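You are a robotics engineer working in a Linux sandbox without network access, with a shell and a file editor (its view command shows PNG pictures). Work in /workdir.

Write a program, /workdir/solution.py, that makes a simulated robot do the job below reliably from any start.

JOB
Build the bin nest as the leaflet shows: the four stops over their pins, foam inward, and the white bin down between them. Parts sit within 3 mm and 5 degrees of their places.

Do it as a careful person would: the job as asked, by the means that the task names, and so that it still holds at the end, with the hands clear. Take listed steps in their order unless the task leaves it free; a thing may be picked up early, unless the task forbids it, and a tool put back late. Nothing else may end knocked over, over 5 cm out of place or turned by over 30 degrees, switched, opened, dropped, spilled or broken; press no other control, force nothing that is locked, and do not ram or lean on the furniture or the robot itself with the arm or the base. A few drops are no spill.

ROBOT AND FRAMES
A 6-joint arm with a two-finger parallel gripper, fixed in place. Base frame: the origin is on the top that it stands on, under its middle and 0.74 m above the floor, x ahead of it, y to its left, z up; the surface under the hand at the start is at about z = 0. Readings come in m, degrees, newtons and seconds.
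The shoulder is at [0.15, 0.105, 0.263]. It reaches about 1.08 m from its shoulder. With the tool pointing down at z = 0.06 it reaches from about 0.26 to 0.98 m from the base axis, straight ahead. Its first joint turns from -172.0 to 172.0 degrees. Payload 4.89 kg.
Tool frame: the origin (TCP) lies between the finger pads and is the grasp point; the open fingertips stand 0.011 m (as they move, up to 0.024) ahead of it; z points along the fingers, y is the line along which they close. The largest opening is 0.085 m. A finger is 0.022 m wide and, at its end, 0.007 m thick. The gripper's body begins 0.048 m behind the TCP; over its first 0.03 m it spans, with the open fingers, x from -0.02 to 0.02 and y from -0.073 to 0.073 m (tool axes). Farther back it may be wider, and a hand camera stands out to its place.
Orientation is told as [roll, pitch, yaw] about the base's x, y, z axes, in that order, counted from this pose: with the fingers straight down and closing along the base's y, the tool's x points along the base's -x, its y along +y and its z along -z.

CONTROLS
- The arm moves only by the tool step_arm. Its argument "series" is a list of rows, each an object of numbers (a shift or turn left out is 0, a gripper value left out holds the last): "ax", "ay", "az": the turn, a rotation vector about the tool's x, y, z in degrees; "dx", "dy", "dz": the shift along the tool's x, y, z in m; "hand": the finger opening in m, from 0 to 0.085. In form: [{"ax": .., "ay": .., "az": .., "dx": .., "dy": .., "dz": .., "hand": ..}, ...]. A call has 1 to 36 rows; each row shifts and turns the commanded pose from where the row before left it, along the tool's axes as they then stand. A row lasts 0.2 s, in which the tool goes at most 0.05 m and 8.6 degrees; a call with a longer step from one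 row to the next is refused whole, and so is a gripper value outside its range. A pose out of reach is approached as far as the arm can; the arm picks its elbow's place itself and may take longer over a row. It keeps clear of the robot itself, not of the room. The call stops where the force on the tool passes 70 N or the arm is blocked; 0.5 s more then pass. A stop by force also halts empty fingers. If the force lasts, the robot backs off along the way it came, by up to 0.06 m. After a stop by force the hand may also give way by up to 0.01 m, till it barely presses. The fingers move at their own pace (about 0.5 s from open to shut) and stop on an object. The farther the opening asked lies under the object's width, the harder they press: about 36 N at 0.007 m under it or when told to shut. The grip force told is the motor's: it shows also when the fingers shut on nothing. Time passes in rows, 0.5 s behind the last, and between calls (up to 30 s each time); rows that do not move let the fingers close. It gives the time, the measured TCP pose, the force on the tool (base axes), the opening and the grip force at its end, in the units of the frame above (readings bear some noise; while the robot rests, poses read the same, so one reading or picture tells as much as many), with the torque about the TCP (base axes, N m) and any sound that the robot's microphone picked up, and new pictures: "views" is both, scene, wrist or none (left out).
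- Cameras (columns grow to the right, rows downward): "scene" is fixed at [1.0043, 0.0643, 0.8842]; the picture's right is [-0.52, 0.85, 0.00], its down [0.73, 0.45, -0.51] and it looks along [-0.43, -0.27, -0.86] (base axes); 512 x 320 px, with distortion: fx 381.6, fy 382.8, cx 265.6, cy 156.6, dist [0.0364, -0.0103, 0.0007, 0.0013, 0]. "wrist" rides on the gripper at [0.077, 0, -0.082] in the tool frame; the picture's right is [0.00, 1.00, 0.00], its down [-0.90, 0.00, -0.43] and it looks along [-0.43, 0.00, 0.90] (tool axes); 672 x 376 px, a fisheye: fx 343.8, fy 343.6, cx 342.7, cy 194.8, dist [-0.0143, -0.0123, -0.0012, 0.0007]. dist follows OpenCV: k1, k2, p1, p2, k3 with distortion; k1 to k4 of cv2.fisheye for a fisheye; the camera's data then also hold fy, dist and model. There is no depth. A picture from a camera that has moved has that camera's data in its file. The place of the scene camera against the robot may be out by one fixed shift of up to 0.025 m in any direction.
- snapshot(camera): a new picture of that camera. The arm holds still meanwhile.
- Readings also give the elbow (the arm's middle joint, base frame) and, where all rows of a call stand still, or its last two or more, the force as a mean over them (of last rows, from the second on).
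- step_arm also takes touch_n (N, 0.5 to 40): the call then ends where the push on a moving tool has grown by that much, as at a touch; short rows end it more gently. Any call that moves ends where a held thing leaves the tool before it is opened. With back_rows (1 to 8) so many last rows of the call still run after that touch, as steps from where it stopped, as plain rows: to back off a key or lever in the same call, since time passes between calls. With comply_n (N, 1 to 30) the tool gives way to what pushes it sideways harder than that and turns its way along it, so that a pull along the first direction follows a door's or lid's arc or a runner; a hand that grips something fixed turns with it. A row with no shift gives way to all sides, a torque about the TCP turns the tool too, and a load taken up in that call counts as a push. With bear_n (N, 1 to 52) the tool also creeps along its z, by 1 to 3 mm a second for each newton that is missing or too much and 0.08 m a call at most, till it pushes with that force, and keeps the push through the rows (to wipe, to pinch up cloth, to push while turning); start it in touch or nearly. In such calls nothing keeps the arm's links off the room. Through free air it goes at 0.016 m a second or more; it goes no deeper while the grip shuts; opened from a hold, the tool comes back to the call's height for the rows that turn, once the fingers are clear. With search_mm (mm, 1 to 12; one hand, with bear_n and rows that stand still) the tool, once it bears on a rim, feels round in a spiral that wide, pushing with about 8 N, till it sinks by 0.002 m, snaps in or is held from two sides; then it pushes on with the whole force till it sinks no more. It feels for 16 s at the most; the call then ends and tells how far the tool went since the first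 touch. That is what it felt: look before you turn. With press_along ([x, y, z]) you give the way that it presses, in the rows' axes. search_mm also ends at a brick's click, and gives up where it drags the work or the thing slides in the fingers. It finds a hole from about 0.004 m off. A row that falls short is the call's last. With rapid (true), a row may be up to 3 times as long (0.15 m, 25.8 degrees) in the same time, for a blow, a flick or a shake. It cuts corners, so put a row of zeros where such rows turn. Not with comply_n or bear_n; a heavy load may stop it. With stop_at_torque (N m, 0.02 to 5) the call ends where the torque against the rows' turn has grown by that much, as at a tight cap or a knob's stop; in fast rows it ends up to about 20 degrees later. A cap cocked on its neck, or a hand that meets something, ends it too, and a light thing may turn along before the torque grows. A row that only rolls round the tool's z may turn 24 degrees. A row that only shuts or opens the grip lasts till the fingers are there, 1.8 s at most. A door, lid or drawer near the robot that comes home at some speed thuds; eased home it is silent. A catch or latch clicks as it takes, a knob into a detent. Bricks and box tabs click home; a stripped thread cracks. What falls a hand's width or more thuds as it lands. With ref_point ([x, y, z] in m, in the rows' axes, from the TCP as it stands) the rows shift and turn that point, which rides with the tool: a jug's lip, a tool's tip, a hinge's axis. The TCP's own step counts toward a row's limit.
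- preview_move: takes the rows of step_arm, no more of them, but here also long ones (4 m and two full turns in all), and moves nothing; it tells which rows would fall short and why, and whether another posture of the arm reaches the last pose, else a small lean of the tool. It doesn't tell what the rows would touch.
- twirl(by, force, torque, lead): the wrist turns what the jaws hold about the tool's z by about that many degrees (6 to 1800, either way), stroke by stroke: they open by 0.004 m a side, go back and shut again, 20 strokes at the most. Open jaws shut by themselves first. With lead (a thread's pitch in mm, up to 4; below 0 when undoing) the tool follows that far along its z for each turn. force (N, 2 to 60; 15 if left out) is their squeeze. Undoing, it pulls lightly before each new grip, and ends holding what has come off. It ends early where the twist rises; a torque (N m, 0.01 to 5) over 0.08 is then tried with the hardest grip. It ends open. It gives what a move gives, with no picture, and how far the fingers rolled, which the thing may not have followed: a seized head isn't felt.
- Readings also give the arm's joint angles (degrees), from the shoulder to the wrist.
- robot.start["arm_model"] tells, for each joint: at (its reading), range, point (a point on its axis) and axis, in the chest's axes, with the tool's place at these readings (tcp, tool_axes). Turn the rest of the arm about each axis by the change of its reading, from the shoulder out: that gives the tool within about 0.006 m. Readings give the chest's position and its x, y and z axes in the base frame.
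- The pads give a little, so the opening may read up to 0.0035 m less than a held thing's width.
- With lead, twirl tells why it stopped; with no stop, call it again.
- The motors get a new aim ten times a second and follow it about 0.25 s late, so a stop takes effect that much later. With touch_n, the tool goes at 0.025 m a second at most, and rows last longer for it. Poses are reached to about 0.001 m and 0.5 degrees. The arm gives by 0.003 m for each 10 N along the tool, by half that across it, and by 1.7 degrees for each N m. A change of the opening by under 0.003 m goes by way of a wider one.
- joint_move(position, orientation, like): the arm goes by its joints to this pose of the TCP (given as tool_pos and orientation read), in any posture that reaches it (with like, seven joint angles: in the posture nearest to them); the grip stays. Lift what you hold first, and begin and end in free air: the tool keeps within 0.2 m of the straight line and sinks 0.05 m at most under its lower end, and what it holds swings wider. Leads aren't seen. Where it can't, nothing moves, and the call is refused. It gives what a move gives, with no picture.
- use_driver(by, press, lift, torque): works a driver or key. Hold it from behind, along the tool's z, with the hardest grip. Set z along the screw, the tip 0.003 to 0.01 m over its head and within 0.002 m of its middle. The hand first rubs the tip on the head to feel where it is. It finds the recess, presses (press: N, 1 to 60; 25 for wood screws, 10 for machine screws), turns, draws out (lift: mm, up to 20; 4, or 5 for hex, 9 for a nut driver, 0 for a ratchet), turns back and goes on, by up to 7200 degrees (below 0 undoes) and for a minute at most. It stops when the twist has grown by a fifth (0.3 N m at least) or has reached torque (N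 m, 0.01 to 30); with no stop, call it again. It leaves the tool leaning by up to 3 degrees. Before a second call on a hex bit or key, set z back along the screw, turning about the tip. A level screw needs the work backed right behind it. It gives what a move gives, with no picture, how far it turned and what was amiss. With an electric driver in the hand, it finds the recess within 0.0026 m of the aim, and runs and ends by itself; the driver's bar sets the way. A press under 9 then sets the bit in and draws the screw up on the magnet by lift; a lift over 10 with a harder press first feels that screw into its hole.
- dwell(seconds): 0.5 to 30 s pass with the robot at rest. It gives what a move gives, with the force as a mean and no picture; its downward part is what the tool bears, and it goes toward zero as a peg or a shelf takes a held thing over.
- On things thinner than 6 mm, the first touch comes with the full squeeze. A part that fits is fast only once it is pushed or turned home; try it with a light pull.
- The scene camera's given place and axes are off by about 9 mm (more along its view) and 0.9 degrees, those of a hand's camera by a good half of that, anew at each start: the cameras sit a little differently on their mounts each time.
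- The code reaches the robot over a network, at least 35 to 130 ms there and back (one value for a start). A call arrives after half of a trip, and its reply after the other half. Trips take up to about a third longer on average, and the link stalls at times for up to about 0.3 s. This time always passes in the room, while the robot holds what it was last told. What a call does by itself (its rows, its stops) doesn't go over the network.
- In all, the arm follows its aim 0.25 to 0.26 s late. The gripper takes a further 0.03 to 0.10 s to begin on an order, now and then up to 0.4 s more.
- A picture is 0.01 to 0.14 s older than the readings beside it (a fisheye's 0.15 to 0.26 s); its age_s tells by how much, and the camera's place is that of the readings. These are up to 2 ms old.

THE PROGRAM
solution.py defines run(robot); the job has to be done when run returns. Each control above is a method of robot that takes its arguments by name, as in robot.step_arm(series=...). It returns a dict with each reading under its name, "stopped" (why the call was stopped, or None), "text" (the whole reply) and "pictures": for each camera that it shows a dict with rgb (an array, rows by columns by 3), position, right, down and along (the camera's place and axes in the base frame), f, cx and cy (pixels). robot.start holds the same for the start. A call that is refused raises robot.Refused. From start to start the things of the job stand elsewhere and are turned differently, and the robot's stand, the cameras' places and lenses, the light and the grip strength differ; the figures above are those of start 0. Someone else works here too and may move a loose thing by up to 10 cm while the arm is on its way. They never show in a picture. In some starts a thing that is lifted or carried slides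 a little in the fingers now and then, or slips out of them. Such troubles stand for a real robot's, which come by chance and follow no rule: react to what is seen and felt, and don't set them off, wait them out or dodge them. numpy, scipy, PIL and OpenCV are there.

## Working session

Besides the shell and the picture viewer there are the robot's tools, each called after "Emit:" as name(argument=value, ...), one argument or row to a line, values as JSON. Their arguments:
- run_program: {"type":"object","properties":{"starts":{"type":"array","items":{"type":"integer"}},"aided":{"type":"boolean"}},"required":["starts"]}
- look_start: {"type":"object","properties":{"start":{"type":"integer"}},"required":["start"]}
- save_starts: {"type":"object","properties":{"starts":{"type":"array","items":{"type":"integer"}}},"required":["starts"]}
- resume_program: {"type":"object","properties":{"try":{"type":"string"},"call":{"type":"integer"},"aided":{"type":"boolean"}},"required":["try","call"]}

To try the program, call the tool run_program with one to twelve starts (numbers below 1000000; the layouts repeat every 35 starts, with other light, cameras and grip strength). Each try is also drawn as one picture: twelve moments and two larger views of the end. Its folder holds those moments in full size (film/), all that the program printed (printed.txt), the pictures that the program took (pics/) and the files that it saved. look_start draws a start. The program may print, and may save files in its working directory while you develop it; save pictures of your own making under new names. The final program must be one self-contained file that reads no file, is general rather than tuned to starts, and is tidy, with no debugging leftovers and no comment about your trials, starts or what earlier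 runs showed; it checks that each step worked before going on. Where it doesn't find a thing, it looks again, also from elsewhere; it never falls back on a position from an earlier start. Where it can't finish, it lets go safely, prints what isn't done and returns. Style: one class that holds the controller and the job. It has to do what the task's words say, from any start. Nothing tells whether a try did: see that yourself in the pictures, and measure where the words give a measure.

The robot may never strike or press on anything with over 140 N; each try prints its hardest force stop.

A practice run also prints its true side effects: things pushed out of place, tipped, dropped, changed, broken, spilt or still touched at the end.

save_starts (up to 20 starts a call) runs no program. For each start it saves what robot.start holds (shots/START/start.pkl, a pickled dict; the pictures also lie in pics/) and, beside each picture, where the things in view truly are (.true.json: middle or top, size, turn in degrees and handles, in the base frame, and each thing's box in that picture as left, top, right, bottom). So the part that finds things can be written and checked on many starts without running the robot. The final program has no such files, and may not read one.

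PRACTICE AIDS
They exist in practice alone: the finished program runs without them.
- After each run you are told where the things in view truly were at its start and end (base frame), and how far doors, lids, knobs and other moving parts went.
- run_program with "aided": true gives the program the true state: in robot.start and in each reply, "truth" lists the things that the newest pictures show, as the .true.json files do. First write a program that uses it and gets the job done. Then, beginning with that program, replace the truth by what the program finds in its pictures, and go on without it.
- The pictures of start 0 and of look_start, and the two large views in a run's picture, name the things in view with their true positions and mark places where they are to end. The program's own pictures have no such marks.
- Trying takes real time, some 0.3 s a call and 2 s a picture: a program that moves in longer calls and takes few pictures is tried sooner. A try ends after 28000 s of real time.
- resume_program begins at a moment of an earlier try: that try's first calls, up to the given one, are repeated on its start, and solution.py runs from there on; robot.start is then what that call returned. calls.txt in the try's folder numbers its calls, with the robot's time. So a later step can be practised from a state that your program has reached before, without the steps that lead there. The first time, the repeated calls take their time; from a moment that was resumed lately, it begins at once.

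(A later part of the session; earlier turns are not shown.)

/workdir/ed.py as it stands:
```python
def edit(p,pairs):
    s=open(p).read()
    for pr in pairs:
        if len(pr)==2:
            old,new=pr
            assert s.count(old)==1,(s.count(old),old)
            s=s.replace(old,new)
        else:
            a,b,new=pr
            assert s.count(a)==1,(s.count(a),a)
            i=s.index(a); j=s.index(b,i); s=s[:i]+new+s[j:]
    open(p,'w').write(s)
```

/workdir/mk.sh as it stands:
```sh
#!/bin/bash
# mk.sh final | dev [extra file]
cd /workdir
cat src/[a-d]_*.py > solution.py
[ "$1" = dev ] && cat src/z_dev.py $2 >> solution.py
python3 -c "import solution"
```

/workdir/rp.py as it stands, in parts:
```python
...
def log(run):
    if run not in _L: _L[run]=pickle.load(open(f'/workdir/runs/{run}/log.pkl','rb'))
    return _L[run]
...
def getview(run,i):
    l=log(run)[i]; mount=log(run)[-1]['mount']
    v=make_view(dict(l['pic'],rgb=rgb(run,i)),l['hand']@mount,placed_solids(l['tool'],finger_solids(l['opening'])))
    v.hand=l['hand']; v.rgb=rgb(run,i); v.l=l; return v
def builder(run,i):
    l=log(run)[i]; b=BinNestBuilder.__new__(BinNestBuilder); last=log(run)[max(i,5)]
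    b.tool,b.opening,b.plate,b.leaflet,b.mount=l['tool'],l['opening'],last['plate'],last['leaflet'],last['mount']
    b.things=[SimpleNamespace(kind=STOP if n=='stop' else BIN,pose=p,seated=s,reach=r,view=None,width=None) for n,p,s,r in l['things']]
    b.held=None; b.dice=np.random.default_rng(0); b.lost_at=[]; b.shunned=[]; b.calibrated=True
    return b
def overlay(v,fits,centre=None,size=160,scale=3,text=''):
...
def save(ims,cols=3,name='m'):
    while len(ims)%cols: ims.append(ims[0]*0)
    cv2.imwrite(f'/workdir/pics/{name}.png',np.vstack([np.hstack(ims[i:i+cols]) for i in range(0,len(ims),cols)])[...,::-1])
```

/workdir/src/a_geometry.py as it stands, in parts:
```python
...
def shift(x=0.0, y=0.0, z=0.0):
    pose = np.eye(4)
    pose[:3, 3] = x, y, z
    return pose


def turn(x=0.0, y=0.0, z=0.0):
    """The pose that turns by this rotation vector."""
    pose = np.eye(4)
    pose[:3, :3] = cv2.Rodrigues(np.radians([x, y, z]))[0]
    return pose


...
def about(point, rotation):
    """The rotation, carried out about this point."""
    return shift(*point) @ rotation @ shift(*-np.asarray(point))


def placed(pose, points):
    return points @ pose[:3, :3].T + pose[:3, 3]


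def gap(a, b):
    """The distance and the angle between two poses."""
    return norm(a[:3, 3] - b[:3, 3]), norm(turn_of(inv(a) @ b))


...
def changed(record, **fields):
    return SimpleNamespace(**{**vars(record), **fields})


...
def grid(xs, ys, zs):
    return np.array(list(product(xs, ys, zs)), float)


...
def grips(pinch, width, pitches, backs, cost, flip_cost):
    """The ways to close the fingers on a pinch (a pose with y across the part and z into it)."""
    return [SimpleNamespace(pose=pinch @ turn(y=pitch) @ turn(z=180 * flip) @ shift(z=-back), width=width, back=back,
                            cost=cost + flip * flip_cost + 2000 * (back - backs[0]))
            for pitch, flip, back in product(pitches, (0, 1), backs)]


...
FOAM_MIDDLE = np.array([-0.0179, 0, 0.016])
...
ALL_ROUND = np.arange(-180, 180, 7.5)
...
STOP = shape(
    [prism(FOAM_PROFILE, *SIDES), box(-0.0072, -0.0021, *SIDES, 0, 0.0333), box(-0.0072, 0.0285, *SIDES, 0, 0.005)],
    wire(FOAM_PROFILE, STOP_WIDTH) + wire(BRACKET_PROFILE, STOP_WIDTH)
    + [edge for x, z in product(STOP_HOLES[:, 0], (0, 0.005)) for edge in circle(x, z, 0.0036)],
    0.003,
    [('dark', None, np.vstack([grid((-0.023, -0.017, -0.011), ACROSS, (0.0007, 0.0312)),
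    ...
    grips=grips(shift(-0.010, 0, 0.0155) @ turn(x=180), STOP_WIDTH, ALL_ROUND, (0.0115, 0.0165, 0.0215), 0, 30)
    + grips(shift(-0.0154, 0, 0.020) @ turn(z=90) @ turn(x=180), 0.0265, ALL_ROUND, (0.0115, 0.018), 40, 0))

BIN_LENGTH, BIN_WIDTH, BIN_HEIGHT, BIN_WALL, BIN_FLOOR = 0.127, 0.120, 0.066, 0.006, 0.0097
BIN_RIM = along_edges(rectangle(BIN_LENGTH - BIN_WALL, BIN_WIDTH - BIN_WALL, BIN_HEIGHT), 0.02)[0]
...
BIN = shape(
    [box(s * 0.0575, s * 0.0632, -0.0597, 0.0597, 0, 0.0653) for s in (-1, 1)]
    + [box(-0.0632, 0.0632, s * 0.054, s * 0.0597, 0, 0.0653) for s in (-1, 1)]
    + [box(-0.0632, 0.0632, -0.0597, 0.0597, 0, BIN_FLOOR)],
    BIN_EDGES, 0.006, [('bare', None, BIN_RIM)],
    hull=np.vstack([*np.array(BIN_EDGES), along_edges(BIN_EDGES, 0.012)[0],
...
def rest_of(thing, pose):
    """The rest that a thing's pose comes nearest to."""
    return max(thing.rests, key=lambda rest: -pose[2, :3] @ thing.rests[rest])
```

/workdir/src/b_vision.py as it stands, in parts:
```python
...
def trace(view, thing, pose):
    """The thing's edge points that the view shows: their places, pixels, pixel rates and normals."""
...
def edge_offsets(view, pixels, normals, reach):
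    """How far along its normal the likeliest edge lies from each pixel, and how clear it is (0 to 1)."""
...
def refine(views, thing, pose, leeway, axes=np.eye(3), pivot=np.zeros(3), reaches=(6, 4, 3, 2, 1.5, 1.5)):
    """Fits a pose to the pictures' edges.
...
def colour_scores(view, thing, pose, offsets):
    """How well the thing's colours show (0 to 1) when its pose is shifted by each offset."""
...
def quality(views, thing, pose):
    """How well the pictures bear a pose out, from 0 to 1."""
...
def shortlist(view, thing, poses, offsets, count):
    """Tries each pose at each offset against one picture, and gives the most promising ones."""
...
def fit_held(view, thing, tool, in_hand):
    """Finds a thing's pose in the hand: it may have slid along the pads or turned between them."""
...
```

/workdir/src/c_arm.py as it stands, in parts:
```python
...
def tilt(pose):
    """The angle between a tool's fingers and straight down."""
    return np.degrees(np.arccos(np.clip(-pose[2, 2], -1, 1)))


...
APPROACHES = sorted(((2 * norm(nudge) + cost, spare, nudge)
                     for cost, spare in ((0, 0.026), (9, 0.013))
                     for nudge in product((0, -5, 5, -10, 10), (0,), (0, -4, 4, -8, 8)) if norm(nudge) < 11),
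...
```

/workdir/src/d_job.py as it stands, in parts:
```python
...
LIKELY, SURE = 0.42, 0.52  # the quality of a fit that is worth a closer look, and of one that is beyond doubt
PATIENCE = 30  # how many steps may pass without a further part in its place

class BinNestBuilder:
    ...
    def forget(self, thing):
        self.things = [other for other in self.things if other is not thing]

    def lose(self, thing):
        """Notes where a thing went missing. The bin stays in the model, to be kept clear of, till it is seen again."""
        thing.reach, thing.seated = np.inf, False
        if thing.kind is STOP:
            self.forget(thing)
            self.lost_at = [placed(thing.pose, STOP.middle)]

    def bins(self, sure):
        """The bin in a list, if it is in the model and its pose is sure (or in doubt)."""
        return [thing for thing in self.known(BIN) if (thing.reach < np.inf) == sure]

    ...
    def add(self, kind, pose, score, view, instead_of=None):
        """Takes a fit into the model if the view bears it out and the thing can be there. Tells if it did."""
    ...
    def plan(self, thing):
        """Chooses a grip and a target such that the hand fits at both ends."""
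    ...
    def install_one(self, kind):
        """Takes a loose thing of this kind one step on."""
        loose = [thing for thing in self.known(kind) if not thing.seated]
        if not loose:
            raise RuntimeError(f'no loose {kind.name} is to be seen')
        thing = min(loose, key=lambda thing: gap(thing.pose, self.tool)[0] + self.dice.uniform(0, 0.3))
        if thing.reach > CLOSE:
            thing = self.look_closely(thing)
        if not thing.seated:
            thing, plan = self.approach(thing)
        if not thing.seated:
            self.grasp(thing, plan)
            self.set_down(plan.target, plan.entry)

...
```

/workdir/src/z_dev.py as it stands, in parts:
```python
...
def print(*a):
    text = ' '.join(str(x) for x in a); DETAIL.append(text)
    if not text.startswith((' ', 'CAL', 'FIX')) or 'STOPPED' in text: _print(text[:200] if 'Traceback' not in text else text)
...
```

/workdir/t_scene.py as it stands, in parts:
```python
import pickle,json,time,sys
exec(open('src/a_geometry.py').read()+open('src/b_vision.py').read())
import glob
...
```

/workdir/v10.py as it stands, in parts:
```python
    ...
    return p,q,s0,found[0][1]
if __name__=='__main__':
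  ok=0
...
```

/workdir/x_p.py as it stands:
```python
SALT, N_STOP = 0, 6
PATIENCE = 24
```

View /workdir/pics/m.png

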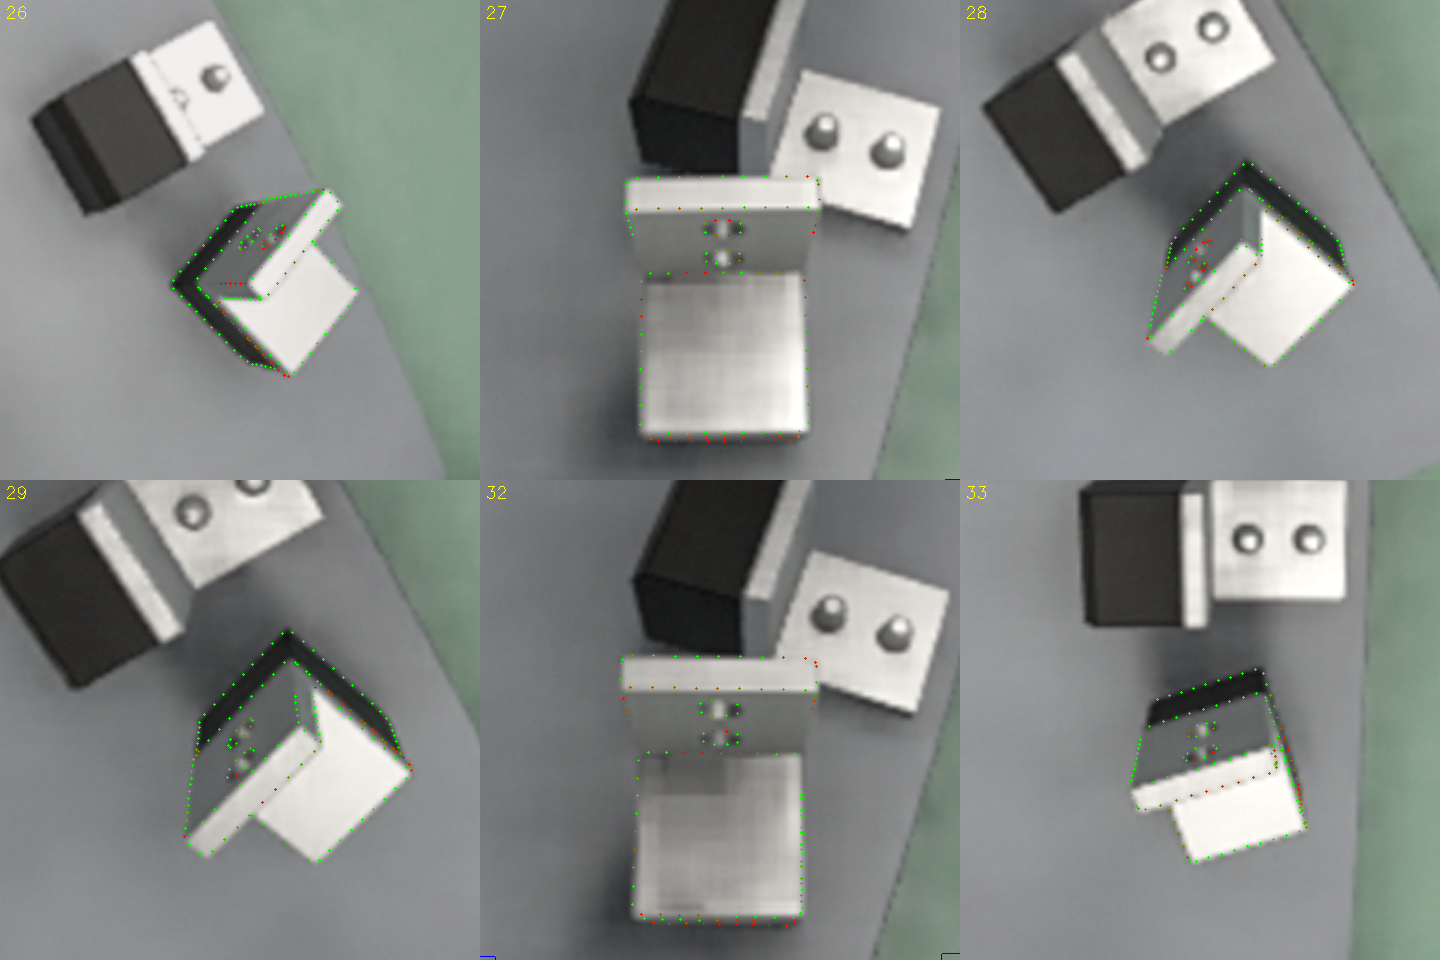

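```bash
cd /workdir && cp -r src src_v3 && python3 - <<'EOF'
from ed import edit
edit('src/a_geometry.py',[
("""    + grips(shift(-0.0154, 0, 0.020) @ turn(z=90) @ turn(x=180), 0.0265, ALL_ROUND, (0.0115, 0.018), 40, 0))
""","""    + grips(shift(-0.0154, 0, 0.020) @ turn(z=90) @ turn(x=180), 0.0265, ALL_ROUND, (0.0115, 0.018), 40, 0)
    + grips(shift(-0.006, 0, 0.01665) @ turn(x=90), 0.0333, ALL_ROUND[::2], (0.0115, 0.022), 300, 0))
""")])
edit('src/c_arm.py',[("((0, 0.026), (9, 0.013))","((0, 0.026), (9, 0.013), (45, 0.007))")])
edit('src/d_job.py',[
("PATIENCE = 30 ","PATIENCE = 40 "),
("""                self.forget(thing)
                if fit[1] >= SURE:
                    self.add(STOP, *fit, view)
""","""                self.forget(thing)
                pose, score = fit
                confirmed = score > 0.3 and thing.reach < np.inf and gap(pose, thing.pose)[0] < 0.002
                if score >= SURE or confirmed:
                    self.add(STOP, pose, max(score, SURE), view)
"""),
("""        thing = min(loose, key=lambda thing: gap(thing.pose, self.tool)[0] + self.dice.uniform(0, 0.3))
""","""        sure = [thing for thing in loose if thing.reach < np.inf]
        thing = min(sure or loose, key=lambda thing: gap(thing.pose, self.tool)[0] + self.dice.uniform(0, 0.3))
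"""),
])
EOF
cat > v20.py <<'EOF'
from rp import *
b=builder('020_start31',28)
for t in b.things:
    if t.kind is STOP and not t.seated:
        t0=time.time()
        try:
            p=b.plan(t); print(t.pose[:3,3].round(3), 'cost',p.cost,p.grip.width,p.grip.back,p.opening,tilt(p.tool),rest_of(STOP,p.target),time.time()-t0)
        except RuntimeError as e: print(e,time.time()-t0)
EOF
python3 v20.py
```

```text
[ 0.311 -0.168  0.   ] cost 23.6619541942676 0.0284 0.0115 0.054400000000000004 5.198650198825282 upright 0.46126222610473633
[ 0.502 -0.057  0.014] cost 880.0591179667268 0.0333 0.022 0.059300000000000005 46.08160577037674 right side 5.967943906784058
[ 0.535 -0.028  0.014] cost 713.7663557494243 0.0333 0.0115 0.0463 0.5606643202552318 right side 6.734465837478638
```

```bash
cd /workdir && echo "SALT, N_STOP = 0, 4" > x_p.py && ./mk.sh dev "x_edge.py x_p.py" && echo ok
```

```text
ok
```

Emit:
run_program(
  starts=[31,32,33,34],
  aided=true,
)

```text
start 31: the program ran to its end; ended at 670 s after 277 calls; force stops 0; side effects: none; picture: runs/021_start31/film.png
truly, at the start (base frame, m): padded stop middle [0.311, -0.168, 0.017], turned -74.0 degrees; padded stop middle [0.372, 0.035, 0.017], turned 36.0 degrees; padded stop middle [0.439, -0.034, 0.017], turned 24.0 degrees; padded stop middle [0.628, -0.463, 0.017], turned -56.0 degrees; empty parts bin middle [0.854, -0.336, 0.033], turned -50.0 degrees; nest plate middle [0.594, -0.184, 0.012], turned -45.0 degrees
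truly, at the end (base frame, m): padded stop middle [0.66, -0.25, 0.029], turned -45.0 degrees; padded stop middle [0.657, -0.121, 0.029], turned 45.0 degrees; padded stop middle [0.53, -0.247, 0.029], turned -135.0 degrees; padded stop middle [0.528, -0.118, 0.029], turned 135.0 degrees; empty parts bin middle [0.594, -0.185, 0.045], turned -45.0 degrees; nest plate middle [0.594, -0.184, 0.012], turned -45.0 degrees; leaflet middle [0.797, 0.042, 0.133], turned -45.0 degrees
Setback: TEST DROP stop at call 27 (-0.1320 0.1038 0.0571 yaw -67.2 tilt 13.0).
Setback: TEST DROP stop at call 44 (0.1154 0.0184 0.0625 yaw -67.6 tilt 25.4).
Setback: TEST DROP stop at call 58 (0.1143 0.0219 0.0722 yaw 99.2 tilt 41.5).
   STOPPED 91 stopped in row 22: the held thing left the tool; the commanded pose is now the measured one [0.3, -0.3, 0.5]
Setback: the stop slipped out of the fingers.
Setback: TEST DROP stop at call 186 (-0.1362 -0.0485 0.0733 yaw 34.2 tilt 42.1).
   STOPPED 222 stopped in row 19: the held thing left the tool; the commanded pose is now the measured one [0.2, 0.3, 0.5]
Setback: the stop slipped out of the fingers.
The bin nest is built.
END calls 277 pics 56 t=670 cpu 161

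start 32: the program ran to its end; ended at 677 s after 282 calls; force stops 0; side effects: none; picture: runs/021_start32/film.png
truly, at the start (base frame, m): padded stop middle [0.371, -0.234, 0.017], turned 134.0 degrees; padded stop middle [0.351, 0.083, 0.017], turned 55.0 degrees; padded stop middle [0.415, -0.005, 0.017], turned -56.0 degrees; padded stop middle [0.585, -0.477, 0.017], turned 40.0 degrees; empty parts bin middle [0.865, -0.341, 0.033], turned -34.0 degrees; nest plate middle [0.594, -0.184, 0.012], turned -45.0 degrees; leaflet middle [0.794, 0.063, 0.133], turned -41.0 degrees
truly, at the end (base frame, m): padded stop middle [0.657, -0.121, 0.029], turned 45.0 degrees; padded stop middle [0.66, -0.25, 0.029], turned -45.0 degrees; padded stop middle [0.528, -0.118, 0.029], turned 135.0 degrees; padded stop middle [0.531, -0.247, 0.029], turned -135.0 degrees; empty parts bin middle [0.594, -0.185, 0.045], turned -45.0 degrees; nest plate middle [0.594, -0.184, 0.012], turned -45.0 degrees; leaflet middle [0.794, 0.063, 0.133], turned -41.0 degrees
   STOPPED 28 stopped in row 16: the held thing left the tool; the commanded pose is now the measured one [0.0, 0.4, 0.0]
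Setback: the stop slipped out of the fingers.
Setback: TEST DROP stop at call 93 (0.0212 -0.1297 0.0592 yaw 37.7 tilt 27.2).
Setback: TEST DROP stop at call 107 (-0.0038 -0.1022 0.0588 yaw 48.5 tilt 12.4).
Setback: the stop does not go down into its place.
Setback: TEST DROP stop at call 189 (0.0876 -0.0169 0.0669 yaw -120.8 tilt 29.3).
The bin nest is built.
END calls 282 pics 57 t=677 cpu 162

start 33: the program ran to its end; ended at 591 s after 250 calls; force stops 0; side effects: none; picture: runs/021_start33/film.png
truly, at the start (base frame, m): padded stop middle [0.72, -0.087, 0.017], turned 19.0 degrees; padded stop middle [0.873, -0.372, 0.017], turned -64.0 degrees; padded stop middle [0.802, -0.249, 0.017], turned 108.0 degrees; padded stop middle [0.421, -0.106, 0.017], turned -41.0 degrees; empty parts bin middle [0.269, -0.384, 0.033], turned -156.0 degrees; nest plate middle [0.55, -0.29, 0.012], turned 180.0 degrees
truly, at the end (base frame, m): padded stop middle [0.55, -0.2, 0.029], turned 90.0 degrees; padded stop middle [0.55, -0.379, 0.029], turned -90.0 degrees; padded stop middle [0.643, -0.29, 0.029], turned 0.0 degrees; padded stop middle [0.457, -0.29, 0.029], turned -180.0 degrees; empty parts bin middle [0.55, -0.29, 0.045], turned -180.0 degrees; nest plate middle [0.55, -0.29, 0.012], turned -180.0 degrees; leaflet middle [0.509, -0.629, 0.133], turned 179.0 degrees
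   STOPPED 27 stopped in row 16: the held thing left the tool; the commanded pose is now the measured one [0.9, -0.3, -0.2]
Setback: the stop slipped out of the fingers.
Setback: the stop does not go down into its place.
Setback: the stop is not where it was.
   STOPPED 109 stopped in row 11: the held thing left the tool; the commanded pose is now the measured one [0.6, -0.2, 0.1]
Setback: the stop slipped out of the fingers.
Setback: TEST DROP stop at call 145 (0.1306 0.0392 0.0757 yaw 43.8 tilt 52.5).
Setback: TEST DROP stop at call 159 (-0.0696 0.1269 0.0640 yaw 108.2 tilt 24.7).
The bin nest is built.
END calls 250 pics 52 t=591 cpu 160

start 34: the program ran to its end; ended at 699 s after 301 calls; force stops 0; side effects: none; picture: runs/021_start34/film.png
truly, at the start (base frame, m): padded stop middle [0.68, 0.004, 0.017], turned -139.0 degrees; padded stop middle [0.803, -0.076, 0.017], turned -79.0 degrees; padded stop middle [0.81, -0.174, 0.017], turned 154.0 degrees; padded stop middle [0.37, 0.019, 0.017], turned -179.0 degrees; empty parts bin middle [0.273, -0.261, 0.033], turned 160.0 degrees; nest plate middle [0.55, -0.19, 0.012], turned 180.0 degrees
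truly, at the end (base frame, m): padded stop middle [0.644, -0.19, 0.029], turned 0.0 degrees; padded stop middle [0.55, -0.279, 0.029], turned -90.0 degrees; padded stop middle [0.55, -0.1, 0.029], turned 90.0 degrees; padded stop middle [0.457, -0.19, 0.029], turned 180.0 degrees; empty parts bin middle [0.551, -0.19, 0.045], turned -180.0 degrees; nest plate middle [0.55, -0.19, 0.012], turned -180.0 degrees; leaflet middle [0.623, -0.525, 0.133], turned 179.0 degrees
Setback: TEST DROP stop at call 47 (0.1320 -0.1155 0.0670 yaw -42.3 tilt 30.1).
Setback: TEST DROP stop at call 120 (0.1228 0.1317 0.0739 yaw -60.6 tilt 44.0).
Setback: TEST DROP stop at call 157 (0.0088 0.1004 0.0734 yaw 53.7 tilt 43.3).
Setback: TEST DROP stop at call 192 (0.0137 0.0988 0.0658 yaw -4.2 tilt 26.1).
Setback: the stop is not where it was.
The bin nest is built.
END calls 301 pics 66 t=699 cpu 141
```

```bash
cd /workdir && for s in 31 32 33; do echo == $s; cut -c1-190 runs/021_start$s/detail.txt | grep -v "^    rej\|^    add\|plate n" | grep -B5 "slipped\|does not go"; done
```

```text
== 31
  plan cost 8 grip 0 w0.0284 back 0.0115 open 0.054 tool (0.3634 0.0288 0.0273 yaw 36.2 tilt 1.3) roll 122 -> (0.6572 -0.1204 0.0120 yaw 45.0 tilt 0.0) entry 0.012 [0.2s]
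  grasped call 89 opening 0.0287
 pic 19 call 90 t=252 tool (0.3631 0.0285 0.0447 yaw 36.3 tilt 1.4)
    held q0.69 moved [0.22 0.05 0.07] turn [-0.   0.1  0.1] ERR 0.5 -0.4 -0.1 yaw 0.2 (true tilt 1)
   STOPPED 91 stopped in row 22: the held thing left the tool; the commanded pose is now the measured one [0.3, -0.3, 0.5]
Setback: the stop slipped out of the fingers.
--
  plan cost 254 grip 0 w0.0284 back 0.0115 open 0.054 tool (0.7121 -0.1829 0.0388 yaw -84.8 tilt 45.3) roll -116 -> (0.7078 -0.2069 0.0120 yaw -105.0 tilt 0.0) entry 0.000 [6.8s]
  grasped call 220 opening 0.0289
 pic 46 call 221 t=575 tool (0.7119 -0.1827 0.0563 yaw -85.2 tilt 45.2)
    held q0.37 moved [ 0.35 -0.23  0.85] turn [-0.1 -0.1 -0.2] ERR -0.3 -0.1 -1.1 yaw -93.1 (true tilt 90)
   STOPPED 222 stopped in row 19: the held thing left the tool; the commanded pose is now the measured one [0.2, 0.3, 0.5]
Setback: the stop slipped out of the fingers.
== 32
  plan cost 11 grip 0 w0.0284 back 0.0115 open 0.054 tool (0.5778 -0.4837 0.0271 yaw 39.9 tilt 0.8) roll 86 -> (0.6576 -0.1204 0.0120 yaw 45.0 tilt 0.0) entry 0.012 [0.2s]
 pic 7 call 18 t=69 tool (0.5763 -0.4841 0.0999 yaw 40.2 tilt 0.8)
  plan cost 9 grip 0 w0.0284 back 0.0115 open 0.054 tool (0.5776 -0.4840 0.0272 yaw 40.1 tilt 1.3) roll 86 -> (0.6576 -0.1204 0.0120 yaw 45.0 tilt 0.0) entry 0.012 [0.2s]
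  grasped call 27 opening 0.0292
   STOPPED 28 stopped in row 16: the held thing left the tool; the commanded pose is now the measured one [0.0, 0.4, 0.0]
Setback: the stop slipped out of the fingers.
--
  grasped call 118 opening 0.0273
 pic 26 call 119 t=306 tool (0.7098 -0.1501 0.0550 yaw 125.4 tilt 52.5)
    held q0.70 moved [-0.28 -0.07 -1.04] turn [-0.1 -0.8 -0.6] ERR -0.1 0.6 -0.3 yaw 0.2 (true tilt 90)
 pic 27 call 121 t=314 tool (0.5781 -0.0612 0.0832 yaw 144.3 tilt 36.5)
    held q0.73 moved [5.62 0.08 3.1 ] turn [ 0.  26.9  0.1] ERR 4.4 -3.3 -7.0 yaw 0.9 (true tilt 1)
Setback: the stop does not go down into its place.
== 33
  plan cost 25 grip 0 w0.0284 back 0.0115 open 0.054 tool (0.4134 -0.1000 0.0269 yaw -45.5 tilt 0.4) roll -172 -> (0.5500 -0.3796 0.0120 yaw -90.0 tilt 0.0) entry 0.012 [0.6s]
 pic 7 call 19 t=73 tool (0.4132 -0.1001 0.0971 yaw -46.0 tilt 0.2)
  plan cost 16 grip 0 w0.0284 back 0.0115 open 0.054 tool (0.4131 -0.1001 0.0273 yaw -44.7 tilt 1.1) roll -172 -> (0.5500 -0.3796 0.0120 yaw -90.0 tilt 0.0) entry 0.012 [0.4s]
  grasped call 25 opening 0.0291
   STOPPED 27 stopped in row 16: the held thing left the tool; the commanded pose is now the measured one [0.9, -0.3, -0.2]
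Setback: the stop slipped out of the fingers.
--
  grasped call 39 opening 0.0271
 pic 10 call 40 t=122 tool (0.5131 -0.2334 0.0553 yaw 67.4 tilt 52.3)
    held q0.65 moved [-0.02  0.12  0.07] turn [-0.5 -0.7 -0.3] ERR -0.5 0.4 -0.4 yaw 0.4 (true tilt 90)
 pic 11 call 42 t=130 tool (0.4550 -0.2002 0.0847 yaw 109.4 tilt 36.7)
    held q0.62 moved [6.57 0.15 0.51] turn [-0.  24.5  0.2] ERR 0.8 -2.1 -5.5 yaw 0.7 (true tilt 1)
Setback: the stop does not go down into its place.
--
  plan cost 9 grip 0 w0.0284 back 0.0115 open 0.054 tool (0.8051 -0.2589 0.0273 yaw 108.0 tilt 1.2) roll 43 -> (0.5501 -0.1998 0.0120 yaw 90.0 tilt 0.0) entry 0.012 [0.2s]
 pic 24 call 104 t=251 tool (0.8059 -0.2613 0.0958 yaw 107.9 tilt 1.6)
  plan cost 7 grip 0 w0.0284 back 0.0115 open 0.054 tool (0.8049 -0.2588 0.0274 yaw 107.5 tilt 1.3) roll 43 -> (0.5501 -0.1998 0.0120 yaw 90.0 tilt 0.0) entry 0.012 [0.2s]
  grasped call 108 opening 0.0288
   STOPPED 109 stopped in row 11: the held thing left the tool; the commanded pose is now the measured one [0.6, -0.2, 0.1]
Setback: the stop slipped out of the fingers.
```

View /workdir/runs/021_start32/film.png

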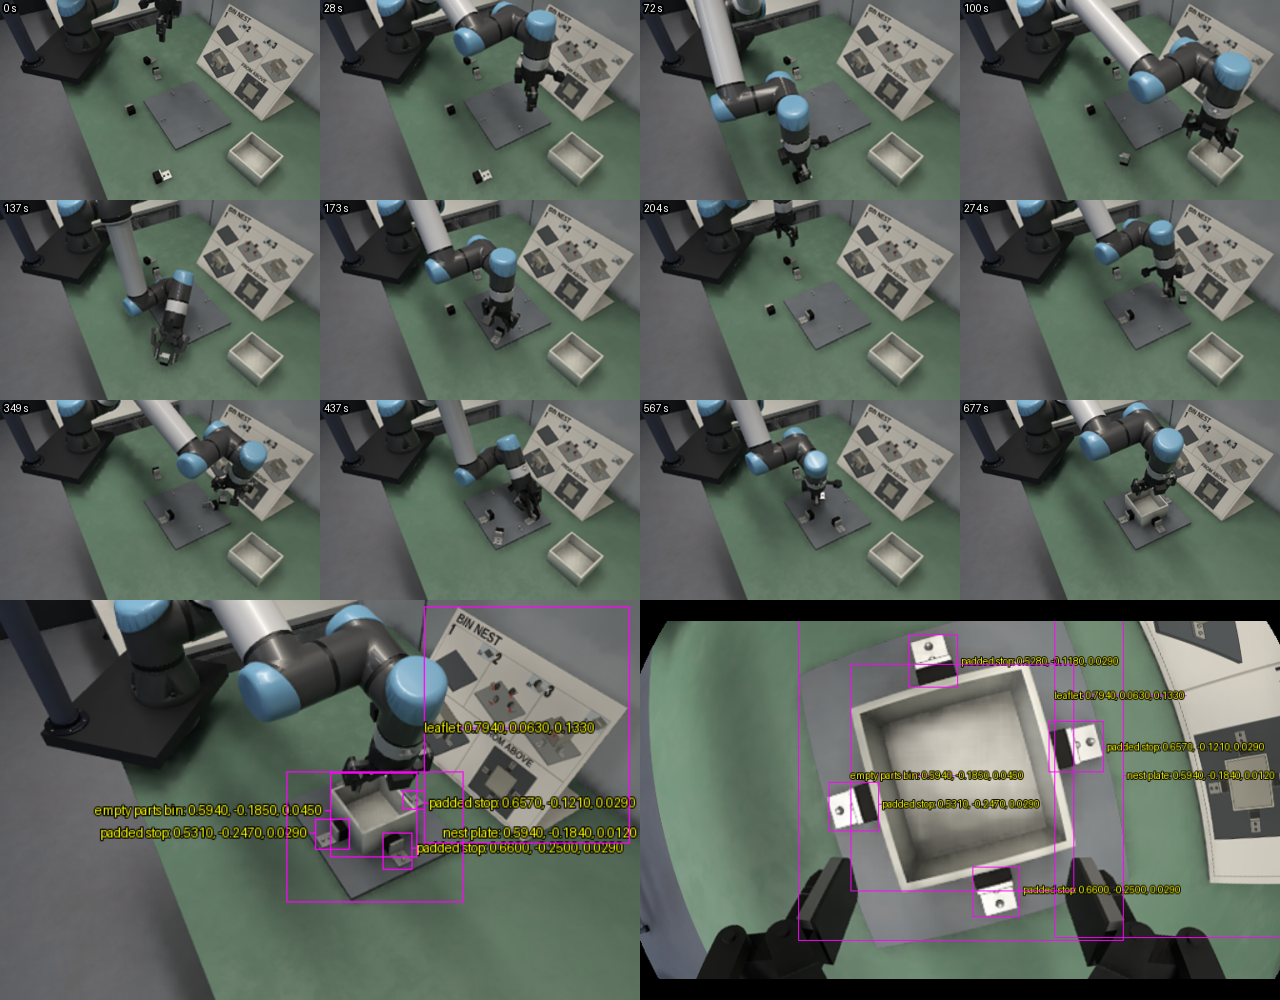

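```bash
cd /workdir && cat > v21.py <<'EOF'
from rp import *
ims=[]
for run,i in (('020_start29',12),('021_start32',27),('021_start33',11)):
    for j in (i-1,i):
        v=getview(run,j); l=v.l
        new,q=fit_held(v,STOP,l['tool'],l['in_hand'])
        matt = changed(STOP, patches=[patch for patch in STOP.patches if patch[1] is None])
        p0=l['tool']@l['in_hand']
        pr=refine([v],matt,p0,(0.003, 0.0005, 0.003, 1, 4, 1), axes=l['tool'][:3, :3], pivot=placed(inv(l['in_hand']), np.array([0,0,.01])))
        print(run,j,'q new %.2f'%q,'q old %.2f'%quality([v],matt,p0),'q old refined %.2f'%quality([v],matt,pr), gap(pr,p0), len(trace(v,STOP,p0)[0]), len(trace(v,STOP,l['tool']@new)[0]))
        ims.append(overlay(v,[(STOP,p0)],centre=placed(p0,FOAM_MIDDLE),size=180,scale=2,text='%s %d old'%(run,j)))
        ims.append(overlay(v,[(STOP,l['tool']@new)],centre=placed(p0,FOAM_MIDDLE),size=180,scale=2,text='new'))
save(ims,cols=4)
EOF
python3 v21.py
```

```text
020_start29 11 q new 0.70 q old 0.33 q old refined 0.67 (np.float64(0.0006340897679097341), np.float64(0.8737669079182647)) 111 91
020_start29 12 q new 0.69 q old 0.50 q old refined 0.67 (np.float64(0.00033049475882517546), np.float64(1.0377412027562078)) 111 90
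021_start32 26 q new 0.70 q old 0.34 q old refined 0.69 (np.float64(0.000788782318285453), np.float64(0.8793134390519924)) 111 109
021_start32 27 q new 0.73 q old 0.46 q old refined 0.65 (np.float64(0.00047435623762601603), np.float64(0.8708612672462116)) 108 104
021_start33 10 q new 0.65 q old 0.59 q old refined 0.65 (np.float64(0.00014064463070049925), np.float64(0.9234776136892743)) 109 109
021_start33 11 q new 0.62 q old 0.44 q old refined 0.54 (np.float64(0.001037962850954506), np.float64(0.6950732759118524)) 110 108
```

View /workdir/pics/m.png

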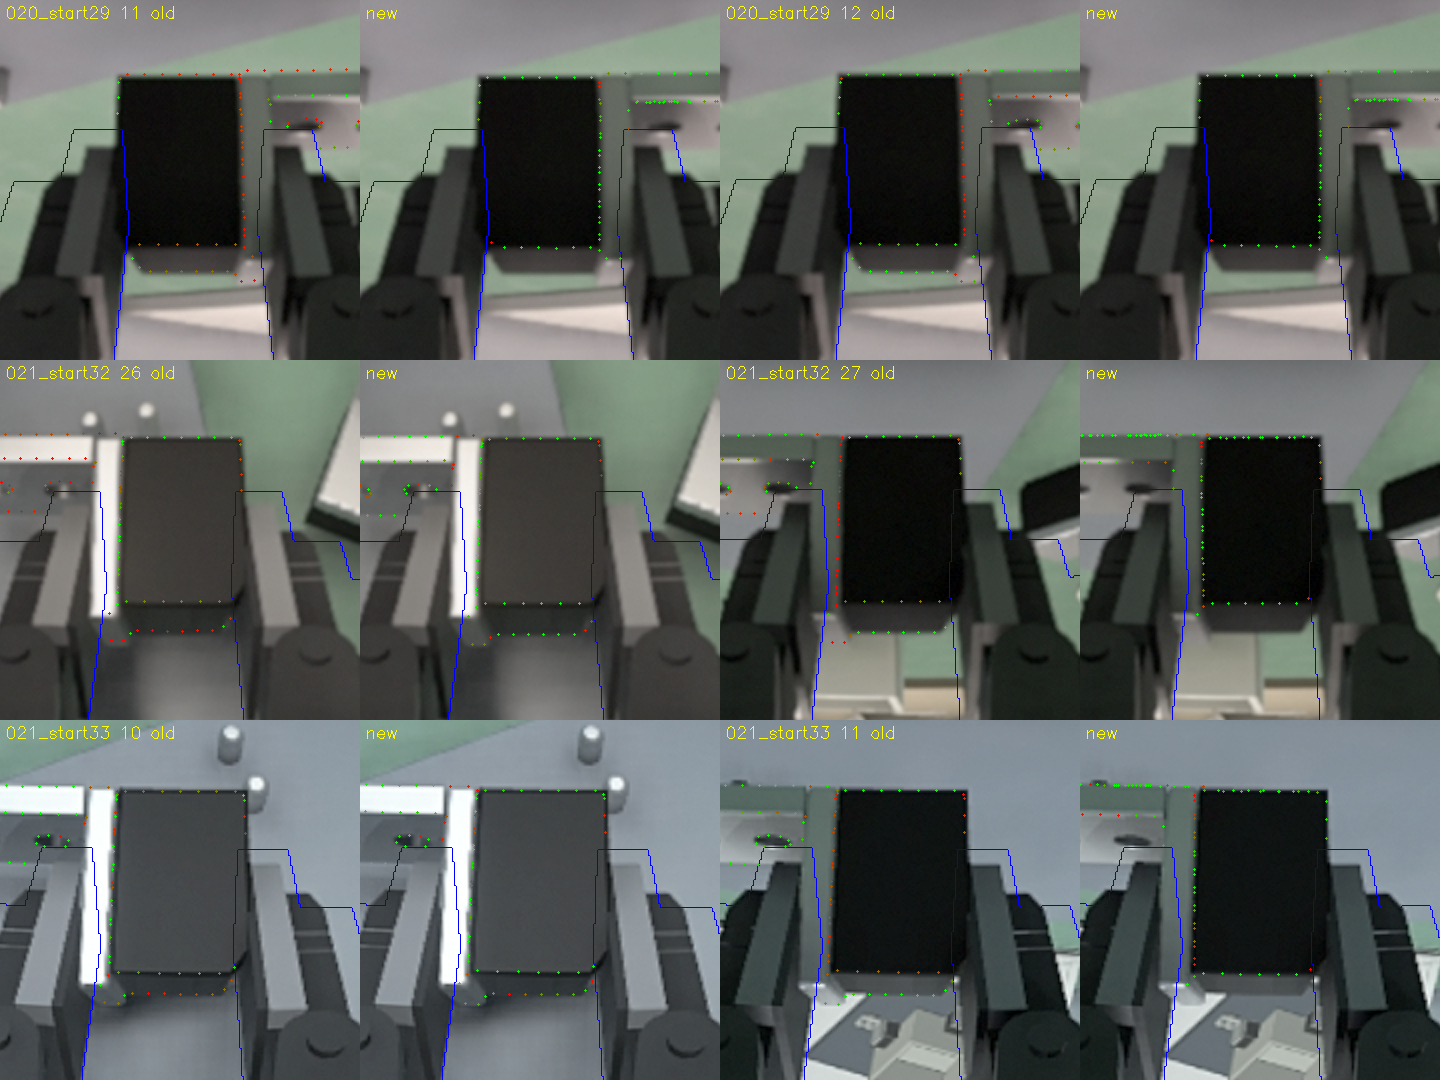

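```bash
cd /workdir && cat > v22.py <<'EOF'
from rp import *
import multiprocessing as mp
def cands(view, thing, tool, in_hand):
    matt = changed(thing, patches=[patch for patch in thing.patches if patch[1] is None])
    pinch = np.array([0, 0, 0.01])
    poses = [tool @ shift(z=slide) @ about(pinch, turn(y=pitch)) @ in_hand
             for slide, pitch in product((-0.012, 0, 0.012, 0.024), range(-30, 31, 2))]
    offsets = grid(np.linspace(-0.012, 0.012, 25), (0,), np.linspace(-0.006, 0.006, 13)) @ tool[:3, :3].T
    out=[]
    for p in [tool@in_hand]+shortlist(view, matt, poses, offsets, 6):
        r=refine([view],matt,p,(0.003, 0.0005, 0.003, 1, 4, 1), axes=tool[:3, :3], pivot=placed(inv(in_hand), pinch))
        _, pixels, _, normals = trace(view, matt, r)
        if not len(pixels): continue
        off, st = edge_offsets(view, pixels, normals, 2.5)
        col=colour_scores(view,matt,r,np.zeros((1,3)))[0]
        g=st*np.exp(-(off/1.2)**2)
        d=norm(pixels[:,None]-pixels[None],axis=2)
        w=1/np.exp(-(d/5)**2).sum(1)
        out.append((r,col*g.sum()/(len(g)+10), col*(g*w).sum()/(w.sum()+7)))
    return out
def job(a):
    run,i=a
    try: v=getview(run,i)
    except Exception as e: return None
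    l=v.l; kind=STOP if l['held']=='stop' else BIN
    cs=cands(v,kind,l['tool'],l['in_hand'])
    ts=[t for t in l['truth'] if kind.name in t['name']]
    if not ts: return None
    res=[]
    for r,q,q2 in cs:
        c=placed(r,np.array([0,0,.017 if kind is STOP else .033]))
        t=min(ts,key=lambda t:norm(c-t['centre']))
        tl=np.degrees(np.arccos(r[2,2]))
        res.append((q,q2,norm(c-t['centre'])*1000,abs(tl-t.get('tilt',0)),*gap(r,l['tool']@l['in_hand'])))
    return run,i,kind.name,np.array(res)
if __name__=='__main__':
    jobs=[]
    for d in sorted(glob.glob('runs/01[0-9]_*')+glob.glob('runs/02*')):
        run=os.path.basename(d)
        try: L=log(run)
        except Exception: continue
        if len(L)<6 or 'hand' not in L[0]: continue
        jobs+=[(run,i) for i,l in enumerate(L) if l.get('held') and l.get('truth')]
    print(len(jobs))
    with mp.Pool(2) as p: R=[r for r in p.map(job,jobs,8) if r]
    pickle.dump(R,open('held.pkl','wb'))
EOF
export OMP_NUM_THREADS=1 OPENBLAS_NUM_THREADS=1; time python3 v22.py
```

```text
607
real	3m35.377s
user	6m47.949s
sys	0m9.583s
```

```bash
cd /workdir && cat > v23.py <<'EOF'
import pickle,numpy as np
R=pickle.load(open('held.pkl','rb'))
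print(len(R))
def pick(res,col,margin):
    s=res[:,col].copy(); s[0]+=margin; return s.argmax()
for col,margin in ((0,0),(0,.05),(0,.1),(0,.15),(1,0),(1,.03),(1,.06),(1,.1)):
    bad=[];errs=[]
    for run,i,k,res in R:
        j=pick(res,col,margin); r=res[j]
        errs.append(r[2])
        if (r[2]>3.5 or r[3]>6) and r[0]>0.42: bad.append((run,i,k,r.round(2)[:4].tolist(),'best',res[res[:,2].argmin()].round(2)[:4].tolist()))
    print(col,margin,len(bad),np.percentile(errs,[50,90,97]).round(2))
    if margin in (0,0.1,.06):
        for b in bad: print('    ',b)
EOF
python3 v23.py
```

```text
607
0 0 21 [0.81 1.77 6.29]
     ('019_start22', 28, 'stop', [0.76, 0.71, 5.04, 8.75], 'best', [0.67, 0.67, 0.88, 1.65])
     ('019_start22', 29, 'stop', [0.73, 0.66, 4.3, 9.05], 'best', [0.63, 0.62, 0.77, 1.5])
     ('019_start22', 37, 'stop', [0.67, 0.63, 4.84, 5.29], 'best', [0.6, 0.63, 0.96, 3.13])
     ('019_start22', 38, 'stop', [0.63, 0.49, 9.63, 10.78], 'best', [0.61, 0.6, 0.45, 1.66])
     ('019_start26', 28, 'stop', [0.6, 0.5, 2.53, 7.64], 'best', [0.45, 0.45, 1.93, 0.18])
     ('020_start28', 40, 'stop', [0.58, 0.53, 3.09, 7.84], 'best', [0.47, 0.49, 0.53, 0.07])
     ('020_start29', 11, 'stop', [0.7, 0.68, 8.33, 22.56], 'best', [0.67, 0.66, 0.96, 0.23])
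     ('020_start29', 12, 'stop', [0.69, 0.67, 7.84, 22.09], 'best', [0.67, 0.66, 0.66, 0.63])
     ('020_start29', 29, 'stop', [0.54, 0.35, 7.29, 1.43], 'best', [0.22, 0.2, 2.09, 2.38])
     ('020_start30', 50, 'stop', [0.68, 0.67, 5.15, 11.35], 'best', [0.59, 0.54, 1.2, 3.49])
     ('020_start30', 51, 'stop', [0.56, 0.51, 5.42, 11.68], 'best', [0.55, 0.47, 1.45, 2.84])
     ('020_start30', 52, 'stop', [0.55, 0.5, 5.39, 11.66], 'best', [0.52, 0.47, 1.38, 3.07])
     ('020_start30', 53, 'stop', [0.63, 0.6, 4.82, 12.06], 'best', [0.55, 0.47, 0.47, 2.43])
     ('020_start30', 61, 'stop', [0.68, 0.61, 1.61, 7.37], 'best', [0.56, 0.56, 0.57, 4.76])
     ('020_start31', 17, 'stop', [0.68, 0.61, 9.03, 24.32], 'best', [0.64, 0.64, 0.59, 0.77])
     ('021_start32', 27, 'stop', [0.73, 0.66, 8.92, 26.19], 'best', [0.65, 0.65, 0.84, 0.3])
     ('021_start32', 28, 'stop', [0.71, 0.64, 8.91, 26.18], 'best', [0.65, 0.65, 0.9, 0.37])
     ('021_start33', 11, 'stop', [0.62, 0.55, 5.98, 23.58], 'best', [0.54, 0.54, 0.92, 0.43])
     ('021_start33', 12, 'stop', [0.61, 0.54, 5.83, 23.49], 'best', [0.57, 0.59, 3.13, 7.65])
     ('021_start33', 17, 'stop', [0.62, 0.55, 7.07, 20.98], 'best', [0.54, 0.53, 0.78, 0.37])
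     ('021_start34', 24, 'stop', [0.52, 0.45, 7.46, 12.32], 'best', [0.41, 0.4, 0.5, 0.2])
0 0.05 18 [0.81 1.64 5.22]
0 0.1 14 [0.79 1.56 3.  ]
     ('019_start22', 29, 'stop', [0.73, 0.66, 4.27, 9.05], 'best', [0.63, 0.62, 0.77, 1.5])
     ('019_start22', 38, 'stop', [0.63, 0.49, 9.63, 10.78], 'best', [0.61, 0.6, 0.45, 1.66])
     ('019_start26', 28, 'stop', [0.6, 0.5, 2.53, 7.64], 'best', [0.45, 0.45, 1.93, 0.18])
     ('019_start26', 29, 'stop', [0.62, 0.54, 3.85, 7.45], 'best', [0.71, 0.69, 0.63, 0.84])
     ('020_start28', 40, 'stop', [0.58, 0.53, 3.09, 7.84], 'best', [0.47, 0.49, 0.53, 0.07])
     ('020_start29', 29, 'stop', [0.54, 0.35, 7.29, 1.43], 'best', [0.22, 0.2, 2.09, 2.38])
     ('020_start30', 51, 'stop', [0.56, 0.51, 5.42, 11.68], 'best', [0.55, 0.47, 1.45, 2.84])
     ('020_start30', 52, 'stop', [0.55, 0.5, 5.39, 11.66], 'best', [0.52, 0.47, 1.38, 3.07])
     ('020_start30', 53, 'stop', [0.63, 0.6, 4.82, 12.06], 'best', [0.55, 0.47, 0.47, 2.43])
     ('020_start30', 61, 'stop', [0.68, 0.61, 1.61, 7.37], 'best', [0.56, 0.56, 0.57, 4.76])
     ('020_start30', 62, 'stop', [0.58, 0.43, 2.17, 7.96], 'best', [0.64, 0.64, 1.4, 0.55])
     ('021_start32', 28, 'stop', [0.71, 0.64, 8.91, 26.18], 'best', [0.65, 0.65, 0.9, 0.37])
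     ('021_start33', 12, 'stop', [0.61, 0.54, 5.83, 23.49], 'best', [0.57, 0.59, 3.13, 7.65])
     ('021_start34', 24, 'stop', [0.52, 0.45, 7.46, 12.32], 'best', [0.41, 0.4, 0.5, 0.2])
0 0.15 13 [0.79 1.53 2.74]
1 0 13 [0.81 1.75 5.22]
     ('019_start26', 28, 'stop', [0.52, 0.5, 2.75, 9.9], 'best', [0.45, 0.45, 1.93, 0.18])
     ('020_start28', 40, 'stop', [0.58, 0.53, 3.09, 7.84], 'best', [0.47, 0.49, 0.53, 0.07])
     ('020_start29', 11, 'stop', [0.7, 0.68, 8.33, 22.56], 'best', [0.67, 0.66, 0.96, 0.23])
     ('020_start29', 12, 'stop', [0.69, 0.67, 7.84, 22.09], 'best', [0.67, 0.66, 0.66, 0.63])
     ('020_start30', 50, 'stop', [0.68, 0.67, 5.15, 11.35], 'best', [0.59, 0.54, 1.2, 3.49])
     ('020_start30', 51, 'stop', [0.56, 0.51, 5.42, 11.68], 'best', [0.55, 0.47, 1.45, 2.84])
     ('020_start30', 52, 'stop', [0.55, 0.5, 5.39, 11.66], 'best', [0.52, 0.47, 1.38, 3.07])
     ('020_start30', 53, 'stop', [0.63, 0.6, 5.4, 12.18], 'best', [0.55, 0.47, 0.47, 2.43])
     ('021_start32', 27, 'stop', [0.73, 0.66, 8.92, 26.19], 'best', [0.65, 0.65, 0.84, 0.3])
     ('021_start33', 11, 'stop', [0.58, 0.6, 3.3, 7.77], 'best', [0.54, 0.54, 0.92, 0.43])
     ('021_start33', 12, 'stop', [0.57, 0.59, 3.13, 7.65], 'best', [0.57, 0.59, 3.13, 7.65])
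     ('021_start33', 17, 'stop', [0.58, 0.61, 3.69, 7.55], 'best', [0.54, 0.53, 0.78, 0.37])
     ('021_start34', 24, 'stop', [0.52, 0.45, 7.46, 12.32], 'best', [0.41, 0.4, 0.5, 0.2])
1 0.03 12 [0.81 1.63 3.65]
1 0.06 9 [0.79 1.56 3.42]
     ('019_start22', 29, 'stop', [0.73, 0.66, 4.27, 9.05], 'best', [0.63, 0.62, 0.77, 1.5])
     ('020_start30', 50, 'stop', [0.68, 0.67, 5.15, 11.35], 'best', [0.59, 0.54, 1.2, 3.49])
     ('020_start30', 51, 'stop', [0.56, 0.51, 5.42, 11.68], 'best', [0.55, 0.47, 1.45, 2.84])
     ('020_start30', 52, 'stop', [0.55, 0.5, 5.39, 11.66], 'best', [0.52, 0.47, 1.38, 3.07])
     ('020_start30', 53, 'stop', [0.63, 0.6, 4.82, 12.06], 'best', [0.55, 0.47, 0.47, 2.43])
     ('021_start32', 28, 'stop', [0.71, 0.64, 8.91, 26.18], 'best', [0.65, 0.65, 0.9, 0.37])
     ('021_start33', 11, 'stop', [0.58, 0.6, 3.3, 7.77], 'best', [0.54, 0.54, 0.92, 0.43])
     ('021_start33', 12, 'stop', [0.61, 0.54, 5.83, 23.49], 'best', [0.57, 0.59, 3.13, 7.65])
     ('021_start33', 17, 'stop', [0.58, 0.61, 3.69, 7.55], 'best', [0.54, 0.53, 0.78, 0.37])
1 0.1 7 [0.79 1.5  2.57]
     ('019_start22', 29, 'stop', [0.73, 0.66, 4.27, 9.05], 'best', [0.63, 0.62, 0.77, 1.5])
     ('020_start30', 50, 'stop', [0.68, 0.67, 5.15, 11.35], 'best', [0.59, 0.54, 1.2, 3.49])
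     ('020_start30', 51, 'stop', [0.56, 0.51, 5.42, 11.68], 'best', [0.55, 0.47, 1.45, 2.84])
     ('020_start30', 52, 'stop', [0.55, 0.5, 5.39, 11.66], 'best', [0.52, 0.47, 1.38, 3.07])
     ('020_start30', 53, 'stop', [0.63, 0.6, 4.82, 12.06], 'best', [0.55, 0.47, 0.47, 2.43])
     ('021_start32', 28, 'stop', [0.71, 0.64, 8.91, 26.18], 'best', [0.65, 0.65, 0.9, 0.37])
     ('021_start33', 12, 'stop', [0.61, 0.54, 5.83, 23.49], 'best', [0.57, 0.59, 3.13, 7.65])
```

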